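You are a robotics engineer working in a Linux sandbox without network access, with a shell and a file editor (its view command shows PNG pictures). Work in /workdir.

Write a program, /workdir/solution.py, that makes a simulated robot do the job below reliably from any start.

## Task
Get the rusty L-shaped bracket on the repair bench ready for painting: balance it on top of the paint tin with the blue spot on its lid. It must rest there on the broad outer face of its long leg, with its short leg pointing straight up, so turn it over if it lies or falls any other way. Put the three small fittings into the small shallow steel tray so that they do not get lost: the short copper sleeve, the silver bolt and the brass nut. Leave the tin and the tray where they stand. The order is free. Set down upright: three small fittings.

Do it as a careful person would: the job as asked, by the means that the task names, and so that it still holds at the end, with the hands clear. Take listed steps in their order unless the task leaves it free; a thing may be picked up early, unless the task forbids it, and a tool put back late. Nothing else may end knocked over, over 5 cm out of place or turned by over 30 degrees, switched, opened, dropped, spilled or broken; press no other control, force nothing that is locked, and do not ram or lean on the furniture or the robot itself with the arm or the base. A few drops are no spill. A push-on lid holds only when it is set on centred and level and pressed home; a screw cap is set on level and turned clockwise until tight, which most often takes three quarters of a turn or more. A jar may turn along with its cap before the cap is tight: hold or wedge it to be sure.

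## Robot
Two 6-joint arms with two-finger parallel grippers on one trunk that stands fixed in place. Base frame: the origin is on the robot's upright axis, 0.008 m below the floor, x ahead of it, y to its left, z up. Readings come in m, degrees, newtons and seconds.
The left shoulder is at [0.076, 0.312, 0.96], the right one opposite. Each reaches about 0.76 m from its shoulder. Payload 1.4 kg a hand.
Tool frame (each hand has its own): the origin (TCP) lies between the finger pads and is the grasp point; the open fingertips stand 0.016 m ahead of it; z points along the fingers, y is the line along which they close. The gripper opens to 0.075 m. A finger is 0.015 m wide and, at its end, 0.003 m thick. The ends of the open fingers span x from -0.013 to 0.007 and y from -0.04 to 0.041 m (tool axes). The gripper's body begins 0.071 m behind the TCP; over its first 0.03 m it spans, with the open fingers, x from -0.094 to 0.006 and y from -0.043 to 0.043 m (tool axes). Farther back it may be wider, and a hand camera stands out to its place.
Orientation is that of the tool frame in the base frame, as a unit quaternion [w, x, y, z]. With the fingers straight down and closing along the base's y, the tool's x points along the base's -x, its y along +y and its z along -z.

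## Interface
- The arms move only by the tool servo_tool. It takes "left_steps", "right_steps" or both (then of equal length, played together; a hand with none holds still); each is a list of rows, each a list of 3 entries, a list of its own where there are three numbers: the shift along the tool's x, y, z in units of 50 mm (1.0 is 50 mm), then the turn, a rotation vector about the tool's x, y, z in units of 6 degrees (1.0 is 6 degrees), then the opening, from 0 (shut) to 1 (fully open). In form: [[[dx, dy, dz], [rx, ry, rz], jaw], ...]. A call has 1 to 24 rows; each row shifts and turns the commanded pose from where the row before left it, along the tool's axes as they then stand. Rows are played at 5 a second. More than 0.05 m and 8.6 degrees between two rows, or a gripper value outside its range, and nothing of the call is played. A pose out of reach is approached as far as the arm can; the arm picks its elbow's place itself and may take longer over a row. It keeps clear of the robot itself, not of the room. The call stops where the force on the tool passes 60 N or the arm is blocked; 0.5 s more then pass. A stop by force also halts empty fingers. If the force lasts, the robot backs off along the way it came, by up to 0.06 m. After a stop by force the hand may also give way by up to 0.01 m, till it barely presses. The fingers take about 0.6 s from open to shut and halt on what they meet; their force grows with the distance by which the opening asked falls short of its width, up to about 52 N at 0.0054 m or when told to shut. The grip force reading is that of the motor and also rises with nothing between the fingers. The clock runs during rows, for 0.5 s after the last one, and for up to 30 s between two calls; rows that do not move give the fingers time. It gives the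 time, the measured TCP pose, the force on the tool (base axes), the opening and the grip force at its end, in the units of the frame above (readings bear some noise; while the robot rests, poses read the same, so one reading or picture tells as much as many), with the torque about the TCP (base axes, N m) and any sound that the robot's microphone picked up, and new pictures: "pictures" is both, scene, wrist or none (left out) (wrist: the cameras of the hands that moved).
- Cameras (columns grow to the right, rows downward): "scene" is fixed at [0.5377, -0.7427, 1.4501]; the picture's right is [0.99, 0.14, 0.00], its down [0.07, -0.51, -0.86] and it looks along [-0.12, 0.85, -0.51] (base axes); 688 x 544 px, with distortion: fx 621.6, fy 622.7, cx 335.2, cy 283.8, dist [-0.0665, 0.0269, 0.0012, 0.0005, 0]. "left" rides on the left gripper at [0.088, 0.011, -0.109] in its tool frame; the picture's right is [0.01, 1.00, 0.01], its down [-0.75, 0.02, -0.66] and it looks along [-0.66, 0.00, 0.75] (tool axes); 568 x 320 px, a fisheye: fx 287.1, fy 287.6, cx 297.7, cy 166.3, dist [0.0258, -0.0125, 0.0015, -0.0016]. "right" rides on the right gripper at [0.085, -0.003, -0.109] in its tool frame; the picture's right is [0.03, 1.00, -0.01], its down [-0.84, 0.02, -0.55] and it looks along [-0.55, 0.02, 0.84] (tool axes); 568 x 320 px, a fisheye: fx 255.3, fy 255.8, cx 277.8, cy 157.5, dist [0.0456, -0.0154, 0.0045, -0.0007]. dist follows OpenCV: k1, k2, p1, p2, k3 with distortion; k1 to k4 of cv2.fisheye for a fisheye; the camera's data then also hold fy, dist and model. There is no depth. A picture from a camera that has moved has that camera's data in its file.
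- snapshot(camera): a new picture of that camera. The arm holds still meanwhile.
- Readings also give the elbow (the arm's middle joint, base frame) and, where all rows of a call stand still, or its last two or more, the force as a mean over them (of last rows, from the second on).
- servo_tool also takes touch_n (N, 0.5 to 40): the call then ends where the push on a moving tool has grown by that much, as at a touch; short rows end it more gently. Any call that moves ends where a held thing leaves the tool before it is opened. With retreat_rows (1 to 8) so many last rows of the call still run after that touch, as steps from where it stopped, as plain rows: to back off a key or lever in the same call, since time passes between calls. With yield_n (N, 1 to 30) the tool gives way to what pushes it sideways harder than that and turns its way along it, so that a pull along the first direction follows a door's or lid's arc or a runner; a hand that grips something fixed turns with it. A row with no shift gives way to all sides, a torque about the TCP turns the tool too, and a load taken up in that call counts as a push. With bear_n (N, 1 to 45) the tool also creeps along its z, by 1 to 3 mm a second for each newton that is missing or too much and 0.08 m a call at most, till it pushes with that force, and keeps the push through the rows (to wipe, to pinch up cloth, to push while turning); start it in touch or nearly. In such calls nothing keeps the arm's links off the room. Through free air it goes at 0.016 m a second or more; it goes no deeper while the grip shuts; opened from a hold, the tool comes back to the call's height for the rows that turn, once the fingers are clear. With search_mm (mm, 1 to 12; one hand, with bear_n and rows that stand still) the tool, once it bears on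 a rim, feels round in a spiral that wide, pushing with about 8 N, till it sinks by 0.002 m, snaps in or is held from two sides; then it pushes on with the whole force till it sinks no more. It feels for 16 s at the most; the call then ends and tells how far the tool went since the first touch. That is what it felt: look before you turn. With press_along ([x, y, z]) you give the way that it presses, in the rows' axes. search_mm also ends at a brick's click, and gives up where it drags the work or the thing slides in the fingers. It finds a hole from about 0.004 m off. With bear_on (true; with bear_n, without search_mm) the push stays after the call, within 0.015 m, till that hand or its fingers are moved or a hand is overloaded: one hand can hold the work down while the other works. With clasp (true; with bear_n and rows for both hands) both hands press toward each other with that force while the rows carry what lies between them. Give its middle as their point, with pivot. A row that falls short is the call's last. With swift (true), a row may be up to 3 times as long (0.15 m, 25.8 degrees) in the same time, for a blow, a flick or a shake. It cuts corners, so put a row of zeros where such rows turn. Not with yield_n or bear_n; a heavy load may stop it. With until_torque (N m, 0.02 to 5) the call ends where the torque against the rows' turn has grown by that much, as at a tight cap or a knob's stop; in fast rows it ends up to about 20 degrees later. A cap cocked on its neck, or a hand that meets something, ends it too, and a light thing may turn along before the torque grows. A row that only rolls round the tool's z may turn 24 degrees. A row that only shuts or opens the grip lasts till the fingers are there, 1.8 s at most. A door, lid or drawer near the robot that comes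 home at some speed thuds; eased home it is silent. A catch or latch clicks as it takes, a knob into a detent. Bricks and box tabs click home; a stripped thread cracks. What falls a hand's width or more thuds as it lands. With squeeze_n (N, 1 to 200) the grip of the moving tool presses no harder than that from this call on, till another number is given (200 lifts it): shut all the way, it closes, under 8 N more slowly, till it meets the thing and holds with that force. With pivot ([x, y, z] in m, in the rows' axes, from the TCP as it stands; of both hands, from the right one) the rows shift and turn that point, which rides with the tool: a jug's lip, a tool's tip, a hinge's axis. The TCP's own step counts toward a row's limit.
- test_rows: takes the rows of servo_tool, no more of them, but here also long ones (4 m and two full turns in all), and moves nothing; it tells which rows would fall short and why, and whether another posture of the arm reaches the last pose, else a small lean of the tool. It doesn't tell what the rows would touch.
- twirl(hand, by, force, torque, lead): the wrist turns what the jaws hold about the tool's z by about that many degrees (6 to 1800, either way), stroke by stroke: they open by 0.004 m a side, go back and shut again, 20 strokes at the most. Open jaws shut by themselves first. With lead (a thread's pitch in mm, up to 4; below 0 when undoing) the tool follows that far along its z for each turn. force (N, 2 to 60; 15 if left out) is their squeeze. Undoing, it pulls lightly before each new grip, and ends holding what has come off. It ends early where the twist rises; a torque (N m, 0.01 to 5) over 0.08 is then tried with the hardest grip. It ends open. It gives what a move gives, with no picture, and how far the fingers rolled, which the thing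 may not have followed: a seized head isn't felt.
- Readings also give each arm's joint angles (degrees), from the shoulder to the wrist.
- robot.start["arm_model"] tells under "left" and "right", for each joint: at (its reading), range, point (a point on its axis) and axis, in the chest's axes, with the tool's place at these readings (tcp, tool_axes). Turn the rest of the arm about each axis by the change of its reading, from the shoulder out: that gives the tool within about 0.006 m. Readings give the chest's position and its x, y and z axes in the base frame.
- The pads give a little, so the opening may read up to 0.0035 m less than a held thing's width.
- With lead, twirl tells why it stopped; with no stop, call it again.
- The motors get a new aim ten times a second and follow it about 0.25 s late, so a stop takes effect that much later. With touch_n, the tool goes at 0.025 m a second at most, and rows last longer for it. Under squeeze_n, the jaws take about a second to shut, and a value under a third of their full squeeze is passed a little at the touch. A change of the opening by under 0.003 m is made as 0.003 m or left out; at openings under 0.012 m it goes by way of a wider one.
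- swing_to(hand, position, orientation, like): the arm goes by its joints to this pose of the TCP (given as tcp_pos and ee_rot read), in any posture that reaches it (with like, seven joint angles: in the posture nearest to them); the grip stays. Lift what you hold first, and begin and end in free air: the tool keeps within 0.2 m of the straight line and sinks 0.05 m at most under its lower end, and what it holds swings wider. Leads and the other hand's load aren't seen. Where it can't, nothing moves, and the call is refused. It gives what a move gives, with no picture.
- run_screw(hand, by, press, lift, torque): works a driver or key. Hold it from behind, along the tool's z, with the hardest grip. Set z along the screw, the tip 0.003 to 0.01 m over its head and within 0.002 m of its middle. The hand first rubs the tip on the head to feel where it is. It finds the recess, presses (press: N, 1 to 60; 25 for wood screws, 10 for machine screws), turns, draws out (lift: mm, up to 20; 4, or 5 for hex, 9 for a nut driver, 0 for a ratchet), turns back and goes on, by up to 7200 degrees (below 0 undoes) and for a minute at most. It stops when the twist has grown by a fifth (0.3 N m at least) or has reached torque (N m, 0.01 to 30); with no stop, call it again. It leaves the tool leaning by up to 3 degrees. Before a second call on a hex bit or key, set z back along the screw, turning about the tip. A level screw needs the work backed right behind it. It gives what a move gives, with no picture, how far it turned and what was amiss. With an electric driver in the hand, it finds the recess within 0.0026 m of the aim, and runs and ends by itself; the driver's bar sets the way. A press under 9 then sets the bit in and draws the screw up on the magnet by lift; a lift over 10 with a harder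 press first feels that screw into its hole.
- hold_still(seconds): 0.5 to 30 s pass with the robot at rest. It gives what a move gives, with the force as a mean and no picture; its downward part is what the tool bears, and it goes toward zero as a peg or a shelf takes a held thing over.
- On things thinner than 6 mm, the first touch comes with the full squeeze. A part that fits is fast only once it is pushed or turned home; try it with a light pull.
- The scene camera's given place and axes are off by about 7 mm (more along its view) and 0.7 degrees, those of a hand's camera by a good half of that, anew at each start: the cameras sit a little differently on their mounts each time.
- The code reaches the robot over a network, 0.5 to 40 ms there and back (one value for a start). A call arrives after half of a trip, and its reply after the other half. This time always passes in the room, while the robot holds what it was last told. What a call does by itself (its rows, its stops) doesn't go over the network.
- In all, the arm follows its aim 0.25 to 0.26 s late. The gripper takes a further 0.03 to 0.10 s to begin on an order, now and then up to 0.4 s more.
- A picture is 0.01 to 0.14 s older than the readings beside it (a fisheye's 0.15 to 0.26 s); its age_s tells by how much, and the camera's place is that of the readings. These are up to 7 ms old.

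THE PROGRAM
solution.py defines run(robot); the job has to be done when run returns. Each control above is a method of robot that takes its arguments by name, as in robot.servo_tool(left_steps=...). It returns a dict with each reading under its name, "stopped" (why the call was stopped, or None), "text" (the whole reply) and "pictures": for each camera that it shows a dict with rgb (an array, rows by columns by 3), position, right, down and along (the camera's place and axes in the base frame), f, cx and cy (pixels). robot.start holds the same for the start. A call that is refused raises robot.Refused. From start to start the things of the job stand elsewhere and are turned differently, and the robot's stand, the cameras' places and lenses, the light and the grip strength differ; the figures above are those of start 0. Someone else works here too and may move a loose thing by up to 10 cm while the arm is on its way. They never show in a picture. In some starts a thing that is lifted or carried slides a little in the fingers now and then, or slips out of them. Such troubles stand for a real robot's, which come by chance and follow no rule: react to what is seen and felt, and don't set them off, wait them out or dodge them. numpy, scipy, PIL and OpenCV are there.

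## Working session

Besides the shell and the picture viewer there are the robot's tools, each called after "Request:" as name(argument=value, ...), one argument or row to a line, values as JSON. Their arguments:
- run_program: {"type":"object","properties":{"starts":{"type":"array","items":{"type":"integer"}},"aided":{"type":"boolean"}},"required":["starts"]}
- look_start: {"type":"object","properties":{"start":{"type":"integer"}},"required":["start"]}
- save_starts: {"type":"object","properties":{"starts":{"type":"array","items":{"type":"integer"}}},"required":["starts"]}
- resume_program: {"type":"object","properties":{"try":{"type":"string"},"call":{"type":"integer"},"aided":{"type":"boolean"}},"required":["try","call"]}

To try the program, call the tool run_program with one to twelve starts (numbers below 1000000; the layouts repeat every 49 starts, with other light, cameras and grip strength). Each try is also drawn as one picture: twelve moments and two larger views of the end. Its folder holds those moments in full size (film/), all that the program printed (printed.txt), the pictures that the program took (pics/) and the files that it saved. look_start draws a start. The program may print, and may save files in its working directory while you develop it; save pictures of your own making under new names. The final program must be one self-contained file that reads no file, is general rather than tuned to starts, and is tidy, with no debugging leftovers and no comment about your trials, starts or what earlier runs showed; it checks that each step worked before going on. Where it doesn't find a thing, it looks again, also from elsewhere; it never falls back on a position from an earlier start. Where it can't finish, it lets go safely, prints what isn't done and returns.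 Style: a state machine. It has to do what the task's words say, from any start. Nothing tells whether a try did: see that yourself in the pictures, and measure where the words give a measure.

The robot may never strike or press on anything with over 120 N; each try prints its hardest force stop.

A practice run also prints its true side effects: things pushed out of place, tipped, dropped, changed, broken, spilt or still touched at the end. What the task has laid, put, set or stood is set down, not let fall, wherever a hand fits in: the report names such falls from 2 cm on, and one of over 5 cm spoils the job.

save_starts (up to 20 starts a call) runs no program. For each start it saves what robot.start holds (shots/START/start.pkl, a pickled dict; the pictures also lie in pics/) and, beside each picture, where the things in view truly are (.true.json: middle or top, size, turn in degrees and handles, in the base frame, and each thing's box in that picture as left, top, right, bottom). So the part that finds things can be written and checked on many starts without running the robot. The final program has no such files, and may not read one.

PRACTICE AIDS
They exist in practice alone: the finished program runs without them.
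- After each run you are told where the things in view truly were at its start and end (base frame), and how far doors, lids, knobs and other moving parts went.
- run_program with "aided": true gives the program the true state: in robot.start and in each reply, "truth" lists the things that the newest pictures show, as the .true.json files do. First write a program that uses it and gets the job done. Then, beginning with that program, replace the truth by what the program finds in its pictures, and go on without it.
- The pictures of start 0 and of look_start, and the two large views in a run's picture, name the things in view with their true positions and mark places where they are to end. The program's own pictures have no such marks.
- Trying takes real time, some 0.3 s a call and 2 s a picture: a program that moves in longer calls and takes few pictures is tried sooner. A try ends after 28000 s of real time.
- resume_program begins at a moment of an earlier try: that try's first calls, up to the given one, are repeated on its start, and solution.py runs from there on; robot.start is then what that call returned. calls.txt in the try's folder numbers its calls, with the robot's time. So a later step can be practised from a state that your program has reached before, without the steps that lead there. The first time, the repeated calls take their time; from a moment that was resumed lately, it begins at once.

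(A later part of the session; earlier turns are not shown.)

```bash
cd /workdir && cat src/k_plan.py
```

```text
# ---------------------------------------------------------------------------------------- planning

STAND_OFF = 45 * MM     # from this distance the hand goes straight to a place
HOVER = 6 * MM          # from this height it goes straight down


@dataclass
class Visit:
    """How the hand comes to a thing, or leaves it."""

    tool: np.ndarray    # the hand's pose at the thing
    back: np.ndarray    # the direction in which it draws back
    opening: float

    @property
    def outside(self):
        return shifted(self.tool, STAND_OFF * self.back)


@dataclass
class Transfer:
    """One pick and place."""

    arm: Arm
    thing: Thing
    width: float
    take: Visit
    put: Visit
    placed: Thing       # the thing as it is to stand
    support: Thing      # what it is to stand on
    cost: float = 0.0
    dragged: bool = False


def pinches(thing, dragging):
    """Where the fingers may meet a thing, in its own frame: rows of centre, closing direction, width and cost."""
    def rows(part, centres, directions, misfit=0.0):
        centres, directions = np.array(centres, float), np.array(directions, float)
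        table = np.c_[directions, np.ptp(part.corners @ directions.T, axis=0), misfit + np.zeros(len(directions))]
        return [np.r_[centre[:3] * MM, sign * row[:3], row[3], row[4] + centre[3]]
                for centre in centres for row in table for sign in (1, -1)]

    kind = thing.kind
    if kind is BRACKET:
        long_leg, short_leg = kind.parts
        found = (rows(short_leg, [(-77.5, y, z, abs(y) / 10 + abs(z - 36) / 25) for y in (-7, 0, 7) for z in (20, 32, 42, 52)], [(1, 0, 0)])
                 + rows(short_leg, [(-74, 0, z, abs(z - 32) / 20) for z in (20, 32, 42, 50)], [(0, 1, 0)], 5.0)
                 + rows(long_leg, [(-20, 0, 2.5, 1)], [(0, 0, 1)]))
        if dragging or thing.rest > 2:
            found += rows(long_leg, [(x, 0, 2.5, 1 + abs(x + 20) / 20) for x in (-45, -20, 20, 60)], [(0, 1, 0)])
        return np.array(found)
    if kind is BOLT:
        slants = np.array([-16, -8, 0, 8, 16]) * (2 if dragging else 1) * DEG
        centres = [(x, 0, 0, abs(x + 5) / 15) for x in (-11, -5, 4, 13, 21)]
        return np.array(rows(kind.parts[1], centres, turn(X, slants)[..., Y], 2 * np.abs(slants))
                        + rows(Solid(kind.corners), [(0, 0, 0, 1.5)], [kind.rests[0][X, :3]]))
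    around = np.arange(0, 180, 7.5) * DEG
    directions = turn(Z, around)[..., X]
    if kind is NUT:
        return np.array(rows(kind.parts[0], [(0, 0, 0, 0)], directions, (np.abs(around % (60 * DEG) / DEG - 30) / 14) ** 2))
    return np.array(rows(kind.parts[0], [(0, 0, z, abs(z - 1) / 8) for z in (-5, 0, 5, 9, 13)], directions))


def holds(thing, dragging=False):
    """All the ways of holding a thing as it rests: the tool's poses, the widths and the costs."""
    table = pinches(thing, dragging)
    slant = np.abs(table[:, 3:6] @ thing.pose[Z, :3])
    table = table[slant < max(slant.min() + 0.1, 0.6 if dragging and thing.kind is BOLT else 0.3)]
    which, lean = grid(np.arange(len(table)), np.r_[-78:-44:2, -44:72:4] * DEG).T
    table = table[which.astype(int)]
    closing = table[:, 3:6] @ thing.pose[:3, :3].T
    sideways = unit(np.cross(UP, closing))
    rotation = np.stack([sideways, closing, np.cross(sideways, closing)], -1) @ turn(Y, lean)
    tools = make_pose(rotation, thing.outward(table[:, :3]) - rotation @ [0.5 * MM, 0, 10 * MM])
    widths = table[:, 6] * thing.size
    tools[:, Z, 3] += np.maximum(thing.foot + 0.8 * MM - fingertip_height(tools, widths), 0)
    return tools, widths, table[:, 7] + 4 * np.abs(closing[:, Z])


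def presses(thing, shoulder):
    """The same for laying the shut fingers flat on top of a fitting. So the hand reaches farthest."""
    if thing.kind is BOLT:
        along = np.array([-12, -4, 4, 12, 20]) * MM
        spots, costs = thing.outward(grid(along, [0], [0])) + BOLT.parts[1].high[Z] * UP, np.abs(along) / (10 * MM)
    else:
        spots, costs = np.array([[*thing.position[:2], thing.corners[:, Z].max()]]), np.zeros(1)
    spot, overlap, aside, pitch, roll = grid(np.arange(len(spots)), np.array([6, 10, 14]) * MM, np.arange(-30, 31, 6) * DEG,
                                             np.arange(54, 75, 2) * DEG, [-90 * DEG, 90 * DEG]).T
    x, y, _ = thing.position - shoulder
    rotation = turn(Z, np.arctan2(y, x) + aside) @ turn(Y, np.pi - pitch) @ turn(Z, roll)
    tools = make_pose(rotation, spots[spot.astype(int)] + rotation[..., Z] * (overlap - 16 * MM)[:, None] + 3 * MM * UP)
    return tools, np.zeros(len(tools)), costs[spot.astype(int)] + (3.5 - overlap / (4 * MM)) ** 2


def awkwardness(arm, joints):
    """The cost of postures; infinite where they are out of reach."""
    margin = arm.margin(joints)
    lean = np.pi - joints[..., 1:4].sum(-1)
    cost = (0.6 * (lean - 20 * DEG) ** 2 + 0.5 * joints[..., 4] ** 2 + 0.12 * joints[..., 5] ** 2
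            + 0.8 * ramp(margin, 12 * DEG, 0) + 2 * ramp(joints[..., 2], 60 * DEG, 20 * DEG) ** 2
            + sum(3 * ramp(length(joints - mishap), 30 * DEG, 0) for mishap in arm.mishaps))
    return np.where(margin > 0, cost, np.inf)


def tightness(gaps):
    return np.where(gaps > 1 * MM, 4 * ramp(gaps, 14 * MM, 0) ** 2 + 6 * ramp(gaps, 6 * MM, 0) ** 2, np.inf)


def standing(thing, frame, places, rest=0, step=10):
    """The thing's poses at the given places of a frame, turned every way."""
    resting = make_pose(thing.kind.rests[rest][:3, :3], thing.kind.rests[rest][:3, 3] * thing.size)
    ways = make_pose(turn(Z, np.arange(0, 360, step) * DEG)) @ resting
    if thing.kind in (NUT, SLEEVE) and thing.rest != rest:
        ways = np.r_[ways, ways @ make_pose(turn(X, np.pi))]
    return (frame @ make_pose(position=places)[:, None] @ ways).reshape(-1, 4, 4)


class Planner:
    """Chooses the arm, the grip and the place for moving a thing."""

    NO_ROOM = 80.0

    def __init__(self, world):
        self.world = world

    def supposing(self, thing):
        """A planner for the world as it would be with this thing in it."""
        world = copy.copy(self.world)
        world.things = {**world.things, thing.kind: thing}
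        return Planner(world)

    def shortlist(self, costs, count):
        """The cheapest choices, followed by others at random."""
        order = np.argsort(costs)
        return np.r_[order[:count // 2], self.world.random.permutation(order[count // 2:])[:count // 2]]

    def hand_costs(self, arm, tools, widths, others, extra, most):
        """Adds the costs of the hand's poses to the extra ones. Only so many poses are tried; the rest are ruled out."""
        joints = arm.linkage.inverse(tools)
        camera = (tools @ arm.hand.mount[:, 3])[:, Z] - self.world.height
        costs = extra + awkwardness(arm, joints) + ramp(camera, 28 * MM, 10 * MM)
        tried = np.flatnonzero(np.isfinite(costs) & (camera > 10 * MM))
        tried = tried[self.shortlist(costs[tried], most)]
        spare = np.minimum(2 * widths[tried], 10 * MM)
        around, below = self.world.gaps(arm, joints[tried], widths[tried] + spare, things=others)
        clear = below + spare / 2 * np.abs(tools[tried, Z, Y]) > 0
        totals = np.full(len(tools), np.inf)
        totals[tried[clear]] = (costs[tried] + tightness(around))[clear]
        return totals

    def grips(self, arm, thing, dragging=False):
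        """The holds that this arm can take."""
        tools, widths, costs = holds(thing, dragging)
        costs = self.hand_costs(arm, tools, widths, self.world.apart_from(thing.kind), costs, 900)
        usable = np.flatnonzero(np.isfinite(costs))
        own, _ = self.world.gaps(arm, arm.linkage.inverse(tools[usable]), widths[usable] + 20 * MM, things=[thing])
        usable = usable[own > 0.5 * MM]
        return tools[usable], widths[usable], costs[usable]

    def visit(self, arm, thing, tool, width, lifted=True):
        """The roomiest straight way for the hand to and from a thing, and for the thing in the hand."""
        others = self.world.apart_from(thing.kind)
        upward = unit(UP - tool[Z, Y] * tool[:3, Y])
        best, best_room = None, 0.0
        for share in (0.25, 0.0, 0.6, 1.0):
            back = unit((1 - share) * upward - share * tool[:3, Z])
            shifts = np.linspace(0, STAND_OFF, 10)[:, None] * back
            joints = arm.linkage.inverse(shifted(tool, shifts))
            if arm.margin(joints).min() < 0:
                continue
            passing = self.room(thing, shifted(thing.pose, shifts * lifted))
            loaded = passing[1:].min() + max(2 * MM - passing[0], 0)
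            for spare in np.array([26, 16, 10]) * MM:
                opening = min(width + spare, FULL_OPENING)
                empty = self.world.gaps(arm, joints, opening, things=others + [thing])[0].min()
                room = min(empty, 8 * MM) * min(loaded, 8 * MM)
                if empty > 0.5 * MM and room > 1.15 * best_room:
                    best, best_room = Visit(tool, back, opening), room
        return best

    def transfers(self, thing, goals, goal_costs, support, given=None):
        """Yields ways of taking the thing to different goals, cheap ones first.

        Where grips are given for each arm, they count as taken already."""
        grips = given or {arm: self.grips(arm, thing) for arm in self.world.arms}
        choices = []
        for arm, (tools, widths, costs) in grips.items():
            grip, goal = grid(self.shortlist(costs, 80), self.shortlist(goal_costs, 1200)).astype(int).T
            puts = goals[goal] @ (invert(thing.pose) @ tools)[grip]
            totals = self.hand_costs(arm, puts, widths[grip], self.world.apart_from(thing.kind), costs[grip] + goal_costs[goal], 1500)
            choices += [(totals[k], arm, grip[k], goals[goal[k]], puts[k]) for k in np.flatnonzero(np.isfinite(totals))]
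        takes, offered, failures = {}, [], 0
        for cost, arm, grip, goal, put_tool in sorted(choices, key=lambda choice: choice[0]):
            if any(length((goal - other)[:3, 3]) < thing.kind.radius / 2 + 4 * MM for other in offered):
                continue
            tool, width = grips[arm][0][grip], grips[arm][1][grip]
            if (arm, grip) not in takes:
                takes[arm, grip] = Visit(tool, UP, width) if given else self.visit(arm, thing, tool, width)
            if takes[arm, grip] and failures < 60:
                placed = replace(thing, pose=goal)
                put = self.visit(arm, placed, put_tool, width)
                failures += put is None
                if put:
                    offered.append(goal)
                    yield Transfer(arm, thing, width, takes[arm, grip], put, placed, support, cost)

    def room(self, thing, poses):
        """The thing's distance from all the others, at each pose."""
        skin = carry(poses, thing.kind.skin * thing.size)
        return np.min([other.gap(skin, 0.0, 80 * MM) for other in self.world.apart_from(thing.kind)], 0)

    def goals(self, thing):
        """The poses in which the job wants the thing, their costs, and what it then stands on."""
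        if thing.kind is BRACKET:
            tin = self.world.things[TIN]
            poses = standing(thing, tin.pose, np.array([[0, 0, TIN_LID * tin.size]]), step=5)
            which, drawn_in = grid(np.arange(len(poses)), np.array([0, 8, 16, 22]) * MM).T
            poses = poses[which.astype(int)] @ make_pose(position=np.outer(BRACKET_BALANCE + drawn_in, [-thing.size, 0, 0]))
            return poses, tightness(self.room(thing, shifted(poses, 14 * MM * UP))) + (drawn_in / (9 * MM)) ** 2, tin
        tray = self.world.things[TRAY]
        places = grid(np.linspace(-36, 36, 15), np.linspace(-19, 19, 9), [0]) * MM * tray.size + TRAY_FLOOR * UP
        poses = standing(thing, tray.pose, places, step=15)
        room = self.room(thing, poses)
        poses, room = poses[room > MM], room[room > MM]
        return poses, tightness(room) + self.crowding(thing, poses, carry(tray.pose, places[::2] + 5 * MM * UP)), tray

    def crowding(self, thing, poses, spots):
        """For each pose, the cost of the room that it leaves at the best spots for the fittings that follow."""
        count = len(self.to_follow(thing))
        free = np.min([other.gap(spots[:, None], 0.0) for other in self.world.apart_from(thing.kind)], 0)
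        free = np.minimum(free, Solid(thing.kind.corners).distance(carry(invert(poses), spots))) - 12 * MM
        if count > 1:
            free = np.minimum(free, np.minimum(free[:, None], length(spots[:, None] - spots) - 24 * MM).max(2))
        return 3 * count * tightness(free.max(1, initial=1.1 * MM))

    def to_follow(self, thing):
        """The fittings that will have to share the tray with this thing."""
        return [kind for kind in FITTINGS if thing.kind in FITTINGS and kind is not thing.kind and not self.world.in_tray(kind)]

    def later_costs(self, placed):
        """What it would cost to set down the remaining fittings, however they may then be held."""
        if not self.to_follow(placed):
            return 0.0
        later, kind = self.supposing(placed), self.to_follow(placed)[0]
        thing = Thing(kind, kind.rests[0])
        grips = dict.fromkeys(self.world.arms, holds(thing))
        transfer = next(later.transfers(thing, *later.goals(thing), grips), None)
        return transfer.cost + later.later_costs(transfer.placed) if transfer else self.NO_ROOM

    def to_goal(self, thing, given=None):
        return self.transfers(thing, *self.goals(thing), given)

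    def best_to_goal(self, thing, given=None):
        choices = itertools.islice(self.to_goal(thing, given), 6 if self.to_follow(thing) else 1)
        return min(choices, key=lambda transfer: transfer.cost + 2 * self.later_costs(transfer.placed), default=None)

    def make_room(self, thing):
        """Shifts a fitting within the tray if it leaves no room for this one."""
        inside = [other for other in self.world.apart_from(thing.kind) if thing.kind in self.to_follow(other) and self.world.in_tray(other.kind)]
        if not inside or self.later_costs(inside[0]) < self.NO_ROOM:
            return None
        shifts = filter(None, map(self.best_to_goal, inside))
        return next((transfer for transfer in shifts if self.later_costs(transfer.placed) < self.NO_ROOM), None)

    def spot_costs(self, thing, poses, shoulder, radius):
        """The costs of leaving the thing on the bench: it should lie free, and within the radius of the shoulder."""
        room = self.room(thing, poses)
        from_edge = self.world.things[MACHINES].inward(carry(poses, thing.kind.corners))[..., X].min(1) - BENCH_TOP.low[X]
        costs = (25 * np.maximum(length((poses[:, :3, 3] - shoulder)[:, :2]) - radius, 0) + 4 * ramp(room, 80 * MM, 0)
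                 + 2 * ramp(from_edge, 0.1, 0) + 2 * length(poses[:, :3, 3] - thing.position))
        return np.where((room > 8 * MM) & (from_edge > 20 * MM), costs, np.inf)

    def to_bench(self, thing, rests, shoulder, given=None):
        bench = self.world.things[MACHINES]
        places = grid(np.arange(-0.29, -0.06, 0.04), np.arange(-0.62, 0.4, 0.04), [0])
        places = places[length(bench.outward(places) - thing.position) < 0.5]
        poses = np.concatenate([standing(thing, bench.pose, places, rest, step=20) for rest in rests])
        costs = self.spot_costs(thing, poses, shoulder, 0.47)
        return self.transfers(thing, poses[np.isfinite(costs)], costs[np.isfinite(costs)], bench, given)

    def goal_shoulder(self, thing):
        target = self.world.things[TIN if thing.kind is BRACKET else TRAY].position
        return min((arm.linkage.base for arm in self.world.arms), key=lambda base: length(base - target))

    def righting(self, thing):
        """Sets a thing that has fallen over upright on the bench, or at least one step nearer to that."""
        for rests in [[0], [1, 2], [3]][:(0, 1, 1, 2, 3)[thing.rest]]:
            transfer = next(self.to_bench(thing, rests, self.goal_shoulder(thing)), None)
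            if transfer:
                return transfer
        return None

    def relay(self, thing):
        """Moves the thing to a spot from which it can go on with another grip or the other arm."""
        for transfer in itertools.islice(self.to_bench(thing, [thing.rest], self.goal_shoulder(thing)), 8):
            later = self.supposing(transfer.placed)
            if next(later.to_goal(transfer.placed), None) or later.righting(transfer.placed):
                return transfer
        return None

    def swivel(self, thing):
        """Takes the bracket's short leg with the jaws askew, so that it swings round on the bench as they shut."""
        if thing.kind is not BRACKET or thing.rest > 0:
            return None
        hinge = make_pose(position=BRACKET.parts[1].corners.mean(0))
        choices = []
        for angle in np.array([-36, -24, -12, 12, 24, 36]) * DEG:
            poses = thing.pose @ hinge @ make_pose(turn(Z, np.linspace(0, angle, 10))) @ invert(hinge)
            room, turned = self.room(thing, poses), replace(thing, pose=poses[-1])
            transfer = room.min() >= min(room[0], 8 * MM) and (next(self.to_goal(turned), None) or self.relay(turned))
            take = transfer and transfer.width < 8 * MM and self.visit(transfer.arm, thing, transfer.take.tool, 20 * MM)
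            if take:
                choices.append(replace(transfer, thing=thing, take=take, cost=transfer.cost + 4 * abs(angle)))
        return min(choices, key=lambda choice: choice.cost, default=None)

    def best_slide(self, arm, thing, tool, width):
        """The straight shift along the bench that leaves the thing best placed, and the cost of that place."""
        directions = turn(Z, np.arange(-90, 91, 15) * DEG) @ unit((arm.linkage.base - thing.position) * [1, 1, 0])
        shifts = (directions[:, None] * np.arange(0, 0.125, 0.008)[:, None]).reshape(-1, 3)
        joints, poses = arm.linkage.inverse(shifted(tool, shifts)), shifted(thing.pose, shifts)
        gaps, _ = self.world.gaps(arm, joints, width, things=self.world.apart_from(thing.kind))
        room = self.room(thing, poses)
        clear = (gaps >= min(gaps[0], 10 * MM)) & (room >= min(room[0], 4 * MM)) & (arm.margin(joints) > 0)
        clear = np.logical_and.accumulate(clear.reshape(len(directions), -1), 1).ravel() & (length(shifts) > 0.02)
        costs = np.where(clear, self.spot_costs(thing, poses, arm.linkage.base, 0.62), np.inf)
        return shifts[costs.argmin()], costs.min()

    def touch(self, arm, thing, tool):
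        """The roomiest straight way for the shut fingers to and from the top of a thing."""
        def room(back):
            joints = arm.linkage.inverse(shifted(tool, np.linspace(HOVER * UP, STAND_OFF * back, 8)))
            gaps, _ = self.world.gaps(arm, joints, 0.0, things=self.world.apart_from(thing.kind))
            return (gaps.min() > MM and arm.margin(joints).min() > 0) * np.minimum(gaps, 15 * MM).sum()

        back = max((unit(UP - share * tool[:3, Z]) for share in (0.4, 0.0, 1.0, 2.5)), key=room)
        return Visit(tool, back, 0.0) if room(back) > 0 else None

    def drag(self, thing):
        """Slides a thing along the bench that is hemmed in, or too far off to be lifted."""
        choices, transfers = [], []
        for arm in self.world.arms:
            choices += [(cost, arm, tool, width) for tool, width, cost in zip(*self.grips(arm, thing, dragging=True))]
            if thing.kind in FITTINGS:
                tools, widths, costs = presses(thing, arm.linkage.base)
                costs = self.hand_costs(arm, tools, widths, self.world.apart_from(thing.kind), costs, 900)
                choices += [(cost, arm, tool, 0.0) for tool, cost in zip(tools, costs) if np.isfinite(cost)]
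        for k in self.shortlist([choice[0] for choice in choices], 24):
            cost, arm, tool, width = choices[k]
            shift, spot_cost = self.best_slide(arm, thing, tool, width)
            placed = replace(thing, pose=shifted(thing.pose, shift))
            take, put = (self.visit(arm, there, hand, width, lifted=False) if width else self.touch(arm, there, hand)
                         for there, hand in ((thing, tool), (placed, shifted(tool, shift))))
            if take and put and np.isfinite(spot_cost):
                transfers.append(Transfer(arm, thing, width, take, put, placed, self.world.things[MACHINES], cost + spot_cost, True))
        return min(transfers, key=lambda transfer: transfer.cost, default=None)

    def next_transfer(self, things):
        """What to do next: bring a thing to its goal, or else prepare for that."""
        direct = [transfer for thing in things for transfer in itertools.islice(self.to_goal(thing), 1)]
        if direct:
            return self.best_to_goal(direct[0].thing) or direct[0]
        steps = (step(thing) for step in (self.righting, self.make_room, self.relay, self.swivel, self.drag) for thing in things)
        return next(filter(None, steps), None)
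```

```bash
cd /workdir && cat src/l_job.py
```

```text
# ----------------------------------------------------------------------------------- state machine

class State(enum.Enum):
    SURVEY = enum.auto()
    FIND = enum.auto()
    INSPECT = enum.auto()
    CHOOSE = enum.auto()
    APPROACH = enum.auto()
    GRIP = enum.auto()
    PRESS = enum.auto()
    DRAG = enum.auto()
    LIFT = enum.auto()
    CARRY = enum.auto()
    REPLAN = enum.auto()
    SET_DOWN = enum.auto()
    RELEASE = enum.auto()
    RECOVER = enum.auto()
    CHECK = enum.auto()
    FINISH = enum.auto()
    DONE = enum.auto()


class Job:
    """Each state has a method of the same name, which does one step, checks it and returns the next state."""

    MOST_SETBACKS = 12
    MOST_TRIES = 10
    MOST_REPLANS = 4

    def __init__(self, robot):
        self.robot = robot
        self.world = World(robot)
        self.things = self.world.things
        self.finder = Finder(self.world)
        self.planner = Planner(self.world)
        self.plan = None        # the transfer under way
        self.visit = None       # set while the hand is down among the things
        self.target = None      # the pose that the hand is making for
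        self.trouble = None
        self.checked = False
        self.tries = Counter()
        self.setbacks = self.replans = 0

    def run(self):
        state = State.SURVEY
        while state is not State.DONE:
            note(state.name)
            try:
                state = getattr(self, state.name.lower())()
            except (Trouble, self.robot.Refused) as trouble:
                print(f"{state.name}: {trouble}")
                note("TROUBLE", trouble)
                self.trouble = trouble
                self.setbacks += 1
                state = State.RECOVER

    def survey(self):
        world = self.world
        for arm in world.arms:
            raised = shifted(arm.pose, max(1.02 - arm.pose[Z, 3], 0) * UP)
            arm.follow([*arm.linkage.inverse(np.linspace(arm.pose, raised, 4)), world.home(arm)])
            arm.anchor_aim()
        for azimuths in ([-35, 0, 30], [-70, 60, 85]):
            world.sweep(azimuths)
            if self.finder.locate_bench(tolerance=30):
                break
        else:
            return State.FINISH
        self.finder.look_for(TIN)
        self.finder.locate_bench(tolerance=6)
        for kind in LOOSE:
            self.finder.find(kind)
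        self.finder.find_cards()
        return State.INSPECT

    def find(self):
        kind = self.finder.missing[0]
        self.finder.look_for(kind)
        self.finder.find(kind)
        return State.INSPECT

    def inspect(self):
        if self.finder.missing:
            return State.FIND
        for kind in LOOSE:
            if kind in self.finder.unsure:
                self.finder.inspect(kind)
                return State.INSPECT
        return State.CHOOSE

    def is_done(self, kind):
        if kind is not BRACKET:
            return self.world.in_tray(kind) and self.things[kind].rest == 0
        if BRACKET not in self.things or TIN not in self.things:
            return False
        bracket, tin = self.things[BRACKET], self.things[TIN]
        off_centre = length(bracket.outward([[BRACKET_BALANCE, 0, 0]]) - tin.outward([TIN_LID * UP]))[0]
        return bracket.rest == 0 and off_centre < 30 * MM

    def undone(self):
        return [kind for kind in (*FITTINGS, BRACKET) if not self.is_done(kind)]

    def choose(self):
        waiting = [self.things[kind] for kind in self.undone()
                   if kind in self.things and GOAL[kind] in self.things and self.tries[kind] < self.MOST_TRIES]
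        self.plan = self.planner.next_transfer(waiting)
        if self.plan is None:
            return State.FINISH if self.checked else State.CHECK
        note("plan", self.plan.thing.kind.name, self.plan.thing.rest, "drag" if self.plan.dragged else self.plan.support.kind.name, self.plan.arm.side, round(self.plan.cost, 1), "w", round(self.plan.width / MM), [((self.plan.arm.linkage.inverse(v.tool) / DEG).round(), round(v.opening / MM), round(v.tool[Z, Y], 2)) for v in (self.plan.take, self.plan.put)])
        self.tries[self.plan.thing.kind] += 1
        self.checked = False
        self.replans = 0
        return State.APPROACH

    def look_from(self, visit):
        """Brings the hand in front of a place, and checks in a picture that nothing there has moved."""
        arm, self.target = self.plan.arm, visit.tool
        self.world.travel(arm, arm.linkage.inverse(visit.outside))
        arm.settle(visit.outside)
        view = self.world.photograph(arm)
        if arm.load is not None:
            self.check_load(view)
        moved = self.finder.review([view], visit.tool[:3, 3])
        if moved:
            raise Trouble(f"the {moved[0].name} is not where it was")

    def approach(self):
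        plan = self.plan
        self.world.park(self.world.other(plan.arm))
        plan.arm.set_jaws(plan.take.opening)
        self.look_from(plan.take)
        thing = self.things[plan.thing.kind]
        plan.take.tool, plan.thing = shifted(plan.take.tool, thing.position - plan.thing.position), thing
        return State.GRIP if plan.width else State.PRESS

    def grip(self):
        plan, arm, take, kind = self.plan, self.plan.arm, self.plan.take, self.plan.thing.kind
        self.visit = take
        self.finder.doubt(kind)
        slant = abs(take.tool[Z, Y])
        short = arm.feel_towards(shifted(take.tool, slant * (take.opening - plan.width) / 2 * UP), -take.back)
        if slant > 0.1 and short < 5 * MM:
            arm.set_jaws(plan.width + 5 * MM)
            short = arm.feel_towards(take.tool, -UP, beyond=2 * MM) - 2 * MM
        note("arrived", round(short / MM, 1), (take.tool - arm.pose)[:3, 3] / MM, rotation_vector((invert(take.tool) @ arm.pose)[:3, :3]) / DEG)
        if short > 5 * MM:
            raise Trouble(f"the hand was held up on its way to the {kind.name}")
        for squeeze in (20, 200) if kind is BRACKET else (35,):
            arm.set_jaws(0, squeeze_n=squeeze)
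        note("shut", arm.opening, round(plan.width, 4), arm.reply[arm.side + "_grasp_force"])
        if not self.fingers_hold():
            raise Trouble(f"the fingers did not meet the {kind.name} as they should")
        miss = (invert(take.tool) @ arm.pose)[:3, 3] * [1, 0, 1]
        plan.thing = replace(plan.thing, pose=take.tool @ invert(plan.put.tool) @ plan.placed.pose)
        arm.load = replace(plan.thing, pose=shifted(invert(take.tool) @ plan.thing.pose, -miss))
        del self.things[kind]
        self.finder.unsure.discard(kind)
        return State.DRAG if plan.dragged else State.LIFT

    def fingers_hold(self):
        opening, width = self.plan.arm.opening, self.plan.width
        return max(0 if self.plan.dragged else 0.9 * width - 4 * MM, MM) < opening < 1.1 * width + 3 * MM

    def check_load(self, view):
        arm = self.plan.arm
        if not self.fingers_hold():
            raise Slipped(f"the {arm.load.kind.name} is not in the fingers")
        arm.load = self.finder.in_hand(arm, view)

    def lower(self, visit):
        """Goes in over a place and then down till the hand is held up; returns how far above the place that is."""
        arm, self.visit = self.plan.arm, visit
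        short = arm.feel_towards(shifted(visit.tool, HOVER * UP), -visit.back)
        short = short + HOVER if short > MM else arm.feel_towards(visit.tool, -UP, beyond=10 * MM)
        note("down", round(short / MM, 1), (visit.tool - arm.pose)[:3, 3] / MM, arm.reply[arm.side + "_ft_force"])
        return short

    def press(self):
        kind = self.plan.thing.kind
        self.finder.doubt(kind)
        if self.lower(self.plan.take) > 9 * MM:
            raise Trouble(f"the hand was held up on its way to the {kind.name}")
        return State.DRAG

    def drag(self):
        plan, arm = self.plan, self.plan.arm
        plan.put.tool = shifted(plan.take.tool, (plan.put.tool - plan.take.tool)[:3, 3] * [1, 1, 0])
        self.visit = plan.put
        bearing = 0.0 if plan.width else -8 * MM * UP
        arm.glide(shifted(plan.take.tool, bearing), shifted(plan.put.tool, bearing), pace=0.12)
        arm.feel_towards(plan.put.tool, -UP, beyond=2 * MM)
        arm.relax()
        return State.RELEASE

    def lift(self):
        """A thing that slides far on the way up is put back, to be taken anew."""
        arm = self.plan.arm
        taken = arm.load
        self.draw_back()
        self.check_load(self.world.photograph(arm))
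        if length((arm.load.pose @ invert(taken.pose))[:3, 3]) > 12 * MM:
            self.replans = self.MOST_REPLANS
            self.turn_back()
        return State.CARRY

    def turn_back(self):
        plan = self.plan
        plan.put, plan.placed, plan.support = copy.copy(plan.take), plan.thing, self.things[MACHINES]

    def draw_back(self):
        visit, self.visit = self.visit, None
        if visit is not None:
            self.plan.arm.glide(shifted(visit.tool, (self.plan.arm.pose - visit.tool)[:3, 3]), visit.outside)

    def carry(self):
        plan = self.plan
        self.look_from(plan.put)
        support = self.things[plan.support.kind]
        plan.placed = replace(plan.placed, pose=shifted(plan.placed.pose, support.position - plan.support.position))
        plan.support = support
        arriving = replace(plan.placed, pose=plan.put.tool @ plan.arm.load.pose)
        if length(arriving.corners - plan.placed.corners).max() > 6 * MM and self.replans < self.MOST_REPLANS:
            return State.REPLAN
        plan.put.tool = shifted(plan.put.tool, plan.placed.position - arriving.position)
        return State.SET_DOWN

    def replan(self):
        """Finds a new place for the thing as it now lies in the fingers: its goal, else the bench, else where it was."""
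        plan, arm = self.plan, self.plan.arm
        held = replace(arm.load, pose=arm.pose @ arm.load.pose)
        grip = {arm: (arm.pose[None], np.array([plan.width]), np.zeros(1))}
        self.replans += 1
        new = None
        if not self.finder.unsure:
            new = self.planner.best_to_goal(held, grip) if self.replans < self.MOST_REPLANS - 1 else None
            for rest in range(len(held.kind.rests)):
                new = new or next(self.planner.to_bench(held, [rest], arm.linkage.base, grip), None)
        if new is None:
            self.turn_back()
        else:
            plan.put, plan.placed, plan.support = new.put, new.placed, new.support
        note("replan", new is not None, plan.support.kind.name, plan.placed.rest)
        return State.CARRY

    def set_down(self):
        arm = self.plan.arm
        if self.lower(self.plan.put) > (15 if arm.load.kind is BRACKET else 7) * MM and self.replans < self.MOST_REPLANS:
            raise Trouble(f"the {arm.load.kind.name} met something on its way down")
        arm.relax()
        return State.RELEASE

    def release(self):
        plan, arm = self.plan, self.plan.arm
        arm.load, self.things[plan.placed.kind] = None, plan.placed
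        self.finder.doubt(plan.placed.kind)
        self.open_and_draw_back()
        self.target = None
        return State.INSPECT

    def open_and_draw_back(self):
        if self.visit is not None:
            self.plan.arm.set_jaws(self.visit.opening)
            self.draw_back()

    def recover(self):
        """Backs the hand away. With a thing in it, a new place is sought; without, things are looked at again."""
        if self.setbacks > self.MOST_SETBACKS or MACHINES not in self.things:
            return State.FINISH
        if self.target is not None:
            self.plan.arm.mishaps.append(self.plan.arm.linkage.inverse(self.target))
            self.target = None
        if self.plan is not None and self.plan.arm.load is not None:
            arm = self.plan.arm
            if self.fingers_hold() and not isinstance(self.trouble, Slipped):
                self.draw_back()
                return State.REPLAN
            self.finder.lose(replace(arm.load, pose=arm.pose @ arm.load.pose))
            arm.load = None
        self.open_and_draw_back()
        return State.INSPECT

    def check(self):
        """A last look at the tray and at the tin."""
        self.checked = True
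        for kind in (TIN, TRAY):
            if kind in self.things:
                self.finder.review(self.finder.look_at(self.things[kind], 1), self.things[kind].position)
        return State.INSPECT

    def let_go(self):
        """Lowers what is still held till it rests on something, and opens the hand."""
        arm = self.plan and self.plan.arm
        if arm and arm.load is not None:
            foot = replace(arm.load, pose=arm.pose @ arm.load.pose).foot
            with suppress(Trouble):
                arm.feel_towards(shifted(arm.pose, (self.world.height - foot) * UP), -UP, beyond=5 * MM)
            arm.relax()
            arm.load, self.visit = None, Visit(arm.pose, UP, self.plan.width + 16 * MM)
        self.open_and_draw_back()

    def finish(self):
        """Takes the hands clear and tells what is not done."""
        for step in [self.let_go] + [partial(self.world.park, arm) for arm in self.world.arms]:
            with suppress(Trouble, self.robot.Refused):
                step()
        for kind in self.undone():
            print(f"Not done: the {kind.name} does not rest upright {'on' if kind is BRACKET else 'in'} the {GOAL[kind].name}.")
        if not self.undone():
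            print("Done: the bracket rests on the tin and the fittings are in the tray.")
        return State.DONE


def run(robot):
    Job(robot).run()
```

```bash
cd /workdir && cat src/h_motion.py src/i_world.py
```

```text
# ------------------------------------------------------------------------------------------ motion

class Trouble(Exception):
    """A step did not go as planned."""


class Slipped(Trouble):
    """A thing has left the fingers."""


def finger_balls():
    """Small balls over both faces of one finger. They grow towards the root, to leave a margin there."""
    stations = gripper_parts(0)[0].reshape(-1, 4, 3)[::-1]
    balls = []
    for z in np.array([16, 12, 7, 1, -6, -14, -23, -33, -45, -58, -71]) * MM:
        front, back, thick = (np.interp(z, stations[:, 0, Z], stations[:, k, axis]) for k, axis in ((0, X), (2, X), (1, Y)))
        radius = (16 * MM - z) * 0.06
        count = int(np.ceil((front - back) / (5 * MM + 2 * radius))) + 1
        balls.append(grid(np.linspace(back, front, count), [radius / 2, thick], [z], [radius]))
    return np.concatenate(balls)


FINGER_BALLS = finger_balls()
PALM_BALLS = np.r_[grid(np.linspace(-88, -2, 5), np.linspace(-38, 38, 5), [-83], [19]), grid([-84], [0], [-104], [20]),
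                   grid([-44], [0], np.linspace(-112, -190, 4), [38])] * MM


def fingertip_height(tool, opening):
    """The height of the fingertips' lowest corner."""
    x, y, z = np.moveaxis(tool[..., Z, :3], -1, 0)
    return tool[..., Z, 3] + np.minimum(7 * x, -6 * x) * MM + 16 * MM * z - np.abs(y) * (opening / 2 + 3 * MM)


class Arm:
    """Moves one arm. Its poses and joint angles are the true ones, with the reading errors taken out."""

    def __init__(self, robot, side):
        self.robot = robot
        self.side = side
        self.reply = robot.start
        self.hand = HandModel(side, robot.start)
        self.aim = self.hand.read_pose(robot.start)
        self.aim_is_exact = False
        self.jaws = FULL_OPENING
        self.slack = np.zeros(6)
        self.load = None
        self.mishaps = []   # the joint angles at which steps have failed

    @property
    def linkage(self):
        return self.hand.linkage

    @property
    def joints(self):
        read = self.hand.read_joints(self.reply)
        return read + self.hand.joint_error(read) + self.slack

    @property
    def pose(self):
        return self.linkage.forward(self.joints)

    @property
    def opening(self):
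        return self.reply[self.side + "_grip_width"]

    @property
    def droop(self):
        """About how far the joints give under the load."""
        return np.array([0, 0.8, 0.5, 0.8, 0, 0]) * DEG * (self.load is not None and self.load.kind is BRACKET)

    @property
    def unhindered(self):
        """The joint angles that the arm would come to if nothing held it back."""
        return self.joints + self.hand.nominal.inverse(self.aim) + self.droop - self.hand.read_joints(self.reply)

    def as_read(self, joints):
        return joints - self.hand.joint_error(joints) - self.slack

    def margin(self, joints):
        """How far the joints are from their limits; a straight arm counts as out of reach."""
        read = joints - self.hand.joint_error(self.hand.read_joints(self.reply))
        return np.minimum(self.linkage.margin(read), joints[..., 2] - Linkage.LOWEST[2])

    def posture(self, azimuth, radius, height, pitch, roll=0.0, yaw=0.0):
        """The tool's pose at a place given about the shoulder, leaning outward by the pitch."""
        heading = turn(Z, azimuth)
        position = heading[..., X] * np.expand_dims(radius, -1) + self.linkage.base
        position[..., Z] = height
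        return make_pose(heading @ turn(Y, np.pi - pitch) @ turn(X, yaw) @ turn(Z, roll), position)

    def balls(self, joints, opening):
        """Centres and radii of balls that fill the hand and the arm."""
        points, axes, tool = self.linkage.chain(joints)
        camera = carry(self.hand.mount, [[0, 0, -12 * MM]])[0]
        stalk = np.linspace([-0.02, 0, -0.118, 0.011], [*camera, 0.011], 8)
        local = np.r_[FINGER_BALLS, FINGER_BALLS * [1, -1, 1, 1], PALM_BALLS, stalk, [[*camera, 0.012]]]
        shoulder, elbow, pitch, yaw = (points[..., j, :] for j in (1, 2, 3, 4))
        motors = np.stack([yaw - 0.045 * axes[..., 4, :], yaw - 0.072 * axes[..., 4, :], pitch], -2)
        links = [np.linspace(start, end, 6, axis=-2) for start, end in ((elbow, pitch), ((shoulder + elbow) / 2, elbow))]
        centres = np.concatenate([carry(tool, local[:, :3]), motors, *links], -2)
        spread = (tool[..., :3, Y] * np.expand_dims(opening, -1) / 2)[..., None, :]
        centres[..., :2 * len(FINGER_BALLS), :] += np.repeat([1, -1], len(FINGER_BALLS))[:, None] * spread
        return centres, np.r_[local[:, 3], np.full(15, 0.048)]

    def call(self, control, **arguments):
        self.reply = getattr(self.robot, control)(**arguments)
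        if self.reply["stopped"] or "out of reach" in self.reply["text"]:
            self.aim, self.aim_is_exact = self.hand.read_pose(self.reply), False
            raise Trouble(f"the {self.side} arm stopped: {self.reply['stopped'] or 'out of reach'}")

    def play(self, aims, **options):
        """Sends the commanded pose through the given poses, one row each."""
        steps = invert(np.array([self.aim, *aims[:-1]])) @ aims
        rows = [[(step[:3, 3] / 0.05).tolist(), (rotation_vector(step[:3, :3]) / (6 * DEG)).tolist(),
                 float(self.jaws / FULL_OPENING)] for step in steps]
        self.call("servo_tool", **{self.side + "_steps": rows}, **options)
        self.aim = aims[-1]

    def anchor_aim(self):
        """Names the commanded pose outright, since rows only add to it. For free air only."""
        q = self.hand.nominal.inverse(self.aim) / DEG
        sign = -1 if self.side == "left" else 1
        self.call("swing_to", hand=self.side, position=self.aim[:3, 3].tolist(),
                  orientation=np.roll(Rotation.from_matrix(self.aim[:3, :3]).as_quat(), 1).tolist(),
                  like=np.r_[sign * q[0], q[1], 0, q[2], q[3], 90 + sign * q[4], sign * q[5]].tolist())
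        self.aim_is_exact = True

    def follow(self, route, pace=1.0):
        """Moves through the given joint angles, starting and ending gently."""
        nominal = self.hand.nominal
        corners = [nominal.inverse(self.aim), *nominal.limited(self.as_read(np.array(route)) - self.droop)]
        fine = np.concatenate([np.linspace(a, b, 12) for a, b in zip(corners, corners[1:])])
        poses = nominal.forward(fine)
        steps = invert(poses[:-1]) @ poses[1:]
        effort = np.maximum(length(steps[:, :3, 3]) / 0.045, length(rotation_vector(steps[:, :3, :3])) / (8 * DEG))
        effort = np.r_[0, np.cumsum(effort + 1e-9)]
        calls = int(effort[-1] / pace / 20) + 1
        rows = np.arange(int(effort[-1] / pace / calls) + 5)
        speed = np.tile(np.minimum(np.minimum(rows, rows[::-1]) + 1, 5), calls)
        progress = effort[-1] * np.cumsum(speed) / speed.sum()
        for aims in np.split(nominal.forward(np.stack([np.interp(progress, effort, q) for q in fine.T], -1)), calls):
            self.play(aims)

    def glide(self, start, end, pace=0.4):
        """Moves the TCP along a straight line between two poses of the same orientation."""
        self.follow(self.linkage.inverse(np.linspace(start, end, 6)), pace)

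    def nudge(self, shift, twist=(0, 0, 0)):
        nominal = self.hand.nominal
        aim = make_pose(rotation_matrix(twist) @ self.aim[:3, :3], self.aim[:3, 3] + shift)
        ends = nominal.inverse(self.aim), nominal.limited(nominal.inverse(aim))
        self.play(nominal.forward(np.linspace(*ends, min(2 + int(length(shift) / (3 * MM)), 20))[1:]))

    def settle(self, goal):
        """Takes out what the soft joints leave between the tool and its goal."""
        for _ in range(5):
            shift, twist = difference(goal, self.pose)
            if length(shift) > 1.5 * MM or length(twist) > 1.2 * DEG:
                self.nudge(at_most(0.8 * shift, 12 * MM), at_most(0.6 * twist, 2 * DEG))

    def relax(self):
        """Brings the commanded pose to where the hand is, so that it presses on nothing."""
        shift, twist = difference(self.hand.read_pose(self.reply), self.aim)
        self.nudge(shift, at_most(twist, 8 * DEG))

    def feel_towards(self, goal, way, beyond=0.0):
        """Goes on in small steps till the goal is passed by so much or the hand is held up; returns what is left."""
        left, lag, sent = [], [], [0.0]
        for _ in range(30):
            miss = (goal - self.pose)[:3, 3]
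            left.append(miss @ way)
            lag.append((self.linkage.forward(self.unhindered) - self.pose)[:3, 3] @ way)
            in_vain, most_lag = np.array([1.5, 4] if left[-1] < 3 * MM else [8, 11]) * MM
            since = np.flatnonzero(sent[-1] - np.array(sent) >= in_vain)
            stalled = len(since) > 0 and left[since[-1]] - left[-1] < 0.6 * MM and lag[-1] > most_lag
            if stalled or lag[-1] - max(lag[0], 0) > 18 * MM or left[-1] + beyond < 0.5 * MM:
                break
            step = min(np.clip(0.4 * left[-1], 2 * MM, 12 * MM), left[-1] + beyond)
            self.nudge(step * way + at_most(0.7 * (miss - left[-1] * way), 8 * MM))
            sent.append(sent[-1] + step)
        if length(miss - left[-1] * way) > 8 * MM:
            raise Trouble(f"the {self.side} hand was held off its way")
        return left[-1]

    def set_jaws(self, opening, **options):
        self.jaws = float(np.clip(opening, 0, FULL_OPENING))
        self.play([self.aim] * 3, **options)

    def picture(self):
        self.play([self.aim] * 2, pictures="wrist")
        return View(self.hand, self.reply)
# ------------------------------------------------------------------------------------------- world

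class World:
    """What is known of the bench and the things on it, and how to move and look among them."""

    def __init__(self, robot):
        self.arms = [Arm(robot, side) for side in ("left", "right")]
        self.calibration = Calibration([arm.hand for arm in self.arms])
        self.views = self.calibration.views
        self.things = {}
        self.random = np.random.default_rng(0)

    @property
    def height(self):
        return self.calibration.height

    def other(self, arm):
        return self.arms[1 - self.arms.index(arm)]

    def apart_from(self, *kinds):
        return [thing for thing in self.things.values() if thing.kind not in kinds]

    def in_tray(self, kind):
        if kind not in self.things or TRAY not in self.things:
            return False
        return (np.abs(self.things[TRAY].inward(self.things[kind].position)[:2]) < TRAY.parts[0].high[:2] - 2 * MM).all()

    def gaps(self, arm, joints, opening, load=None, things=None):
        """For each set of joint angles: the least distance from the things, and that from the bench top."""
        if len(joints) == 0:
            return np.zeros(0), np.zeros(0)
        centres, radii = arm.balls(joints, opening)
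        if load is not None:
            skin = load.outward(load.kind.skin)
            centres = np.concatenate([carry(arm.linkage.forward(joints), skin), centres], -2)
            radii = np.r_[np.zeros(len(skin)), radii]
        things = self.things.values() if things is None else things
        theirs, their_radii = self.other(arm).balls(self.other(arm).joints, FULL_OPENING)
        theirs = theirs[their_radii > 0.03]
        apart = length(centres[:, ::-3, None] - theirs) - radii[::-3, None] - 0.11
        own_base = length(centres[:, :-15, :2] - arm.linkage.base[:2]) - radii[:-15] - 0.075
        gaps = [thing.gap(centres, radii) for thing in things] + [apart.min((1, 2)), own_base.min(1)]
        return np.min(gaps, 0), (centres[..., Z] - radii).min(-1) - self.height

    def route(self, arm, goal):
        """A clear way to the goal: straight, or by way of places above and nearer to the shoulder."""
        def lifted(joints, up, back):
            pose = shifted(arm.linkage.forward(joints), turn(Z, joints[0]) @ [-back, 0, up])
            error = joints - arm.as_read(joints)
            return np.clip(arm.linkage.inverse(pose), Linkage.LOWEST + error, Linkage.HIGHEST + error)

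        start = arm.joints
        opening = max(arm.opening, arm.jaws)
        ends = np.minimum(*self.gaps(arm, np.array([start, goal]), opening, arm.load))
        detours = sorted(itertools.product(grid([0, 0.04, 0.09, 0.15, 0.22], [0, 0.07, 0.16, 0.28]), repeat=2), key=np.sum)
        for clearance, (leave, arrive) in itertools.product((20 * MM, 8 * MM), detours):
            corners = [start, lifted(start, *leave), lifted(goal, *arrive), goal]
            path = np.concatenate([np.linspace(a, b, 2 + int(np.abs((b - a) * [1, 1, 1, 0.5, 0.5, 0.4]).max() / (2 * DEG)))
                                   for a, b in zip(corners, corners[1:])])
            from_ends = length(arm.linkage.forward(path)[:, None, :3, 3] - arm.linkage.forward([start, goal])[:, :3, 3])
            needed = np.minimum((ends - 2 * MM + clearance * from_ends / 0.13).min(1), clearance)
            if all((np.minimum(*self.gaps(arm, path[k::4], opening, arm.load)) >= needed[k::4]).all() for k in range(4)):
                return corners[1:]
        return None

    def travel(self, arm, goal):
        route = self.route(arm, goal)
        if route is None:
            raise Trouble(f"no clear way for the {arm.side} arm")
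        arm.follow(route, pace=1.0 if arm.load is None else 0.7)
        if not arm.aim_is_exact:
            arm.anchor_aim()

    def home(self, arm):
        outward = 35 * DEG * np.sign(arm.linkage.base[Y])
        return arm.linkage.inverse(arm.posture(outward, 0.28, 1.11, 28 * DEG))

    def park(self, arm):
        if np.abs(arm.joints - self.home(arm)).max() > 5 * DEG:
            self.travel(arm, self.home(arm))

    def photograph(self, arm):
        """Takes a picture and refines the calibration by it. The known things follow the older pictures."""
        view = arm.picture()
        before, height = np.array([old.pose for old in self.views]), self.height
        self.calibration.add(view)
        if MACHINES in self.things:
            self.calibration.adjust()
            arm.slack = view.slack.copy()
            moves = np.array([old.pose for old in self.views[:-1]]) @ invert(before)
            for kind, thing in self.things.items():
                move = np.average(moves, 0, length(before[:, :3, 3] - thing.position) ** -2)
                position = np.r_[(move @ thing.pose)[:2, 3], thing.position[Z] + self.height - height]
                self.things[kind] = replace(thing, pose=make_pose(turn(Z, move[Y, X]) @ thing.pose[:3, :3], position))
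            view.compare_with_wood(self.bench_points(15 * MM))
        return view

    def bench_points(self, spacing):
        """Points all over the free part of the bench."""
        machines = self.things[MACHINES]
        points = machines.outward(grid(*[np.arange(WORK_AREA[0, k], WORK_AREA[1, k], spacing) for k in (X, Y)], [2 * MM]))
        return points[machines.gap(points[:, None], 0.0) > 0]

    def sweep(self, azimuths):
        """Pictures from well above the bench and close to the shoulders, where nothing can be in the way."""
        for arm in self.arms:
            side = np.sign(arm.linkage.base[Y])
            middle = np.median(azimuths)
            for azimuth, roll in [(middle - 10, 75), (middle - 10, -75)] + [(azimuth, 0) for azimuth in azimuths]:
                pose = arm.posture(side * azimuth * DEG, 0.29, 1.12, 32 * DEG, side * roll * DEG)
                arm.follow([arm.linkage.inverse(pose)])
                self.photograph(arm)
            arm.follow([self.home(arm)])

    def sharpness(self, hand, cameras, opening, points, hidden_by):
        """How finely cameras at the given poses show the points from above, in pixels a millimetre."""
        sight = points - cameras[:, None, :3, 3]
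        pixels = hand.lens.project(sight @ cameras[:, :3, :3])
        clear = ramp(ndimage.distance_transform_edt(np.pad(hand.open_view(opening), 1))[1:-1, 1:-1], 5, 25)
        fine = sample(clear, pixels) * np.sqrt(np.maximum(-unit(sight)[..., Z], 0)) * 0.27 / np.maximum(length(sight), 0.15)
        for k, camera in enumerate(cameras):
            for thing in hidden_by:
                fine[k] *= ~thing.hides(camera[:3, 3], points)
        return fine

    def look(self, points, earlier=(), arms=None):
        """Takes the picture that adds most to what the earlier views show of the points."""
        screens = [self.things[kind] for kind in (MACHINES, TIN) if kind in self.things]
        known = [(self.sharpness(view.hand, view.pose[None], view.opening, points, screens)[0], unit(points - view.eye))
                 for view in earlier]

        def gain(arm, joints, hidden_by):
            cameras = arm.linkage.forward(joints) @ arm.hand.mount
            directions = unit(points - cameras[:, None, :3, 3])
            before = sum(fine ** 2 * (0.3 + np.exp(8 * ((directions * old).sum(-1) - 1))) for fine, old in known)
            fine = self.sharpness(arm.hand, cameras, arm.opening, points, hidden_by)
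            return np.log1p(fine ** 2 / (0.1 + before)).mean(1) / (1 + 0.06 * length(joints - arm.joints))

        choices = []
        lowest = 0.165 if UNSEEN in self.things else 0.04
        for arm in arms or self.arms:
            targets = self.random.choice(points, 1500) - arm.linkage.base
            aside, short, height, pitch, roll, yaw = self.random.uniform(
                [-25 * DEG, -0.03, lowest, -5 * DEG, -112 * DEG, -25 * DEG],
                [25 * DEG, 0.32, lowest + 0.12, 60 * DEG, 112 * DEG, 25 * DEG], (len(targets), 6)).T
            joints = arm.linkage.inverse(arm.posture(np.arctan2(targets[:, Y], targets[:, X]) + aside,
                                                     length(targets[:, :2]) - short, self.height + height, pitch, roll, yaw))
            joints = joints[arm.margin(joints) > 2 * DEG]
            joints = joints[np.argsort(-gain(arm, joints, []))[:150]]
            joints = joints[np.minimum(*self.gaps(arm, joints, arm.opening, arm.load)) > 25 * MM][:25]
            choices += zip(gain(arm, joints, screens), [arm] * len(joints), joints)
        for worth, arm, joints in sorted(choices, key=lambda choice: -choice[0])[:5]:
            if worth > 0:
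                self.park(self.other(arm))
                if self.route(arm, joints) is not None:
                    self.travel(arm, joints)
                    return self.photograph(arm)
        return None
```

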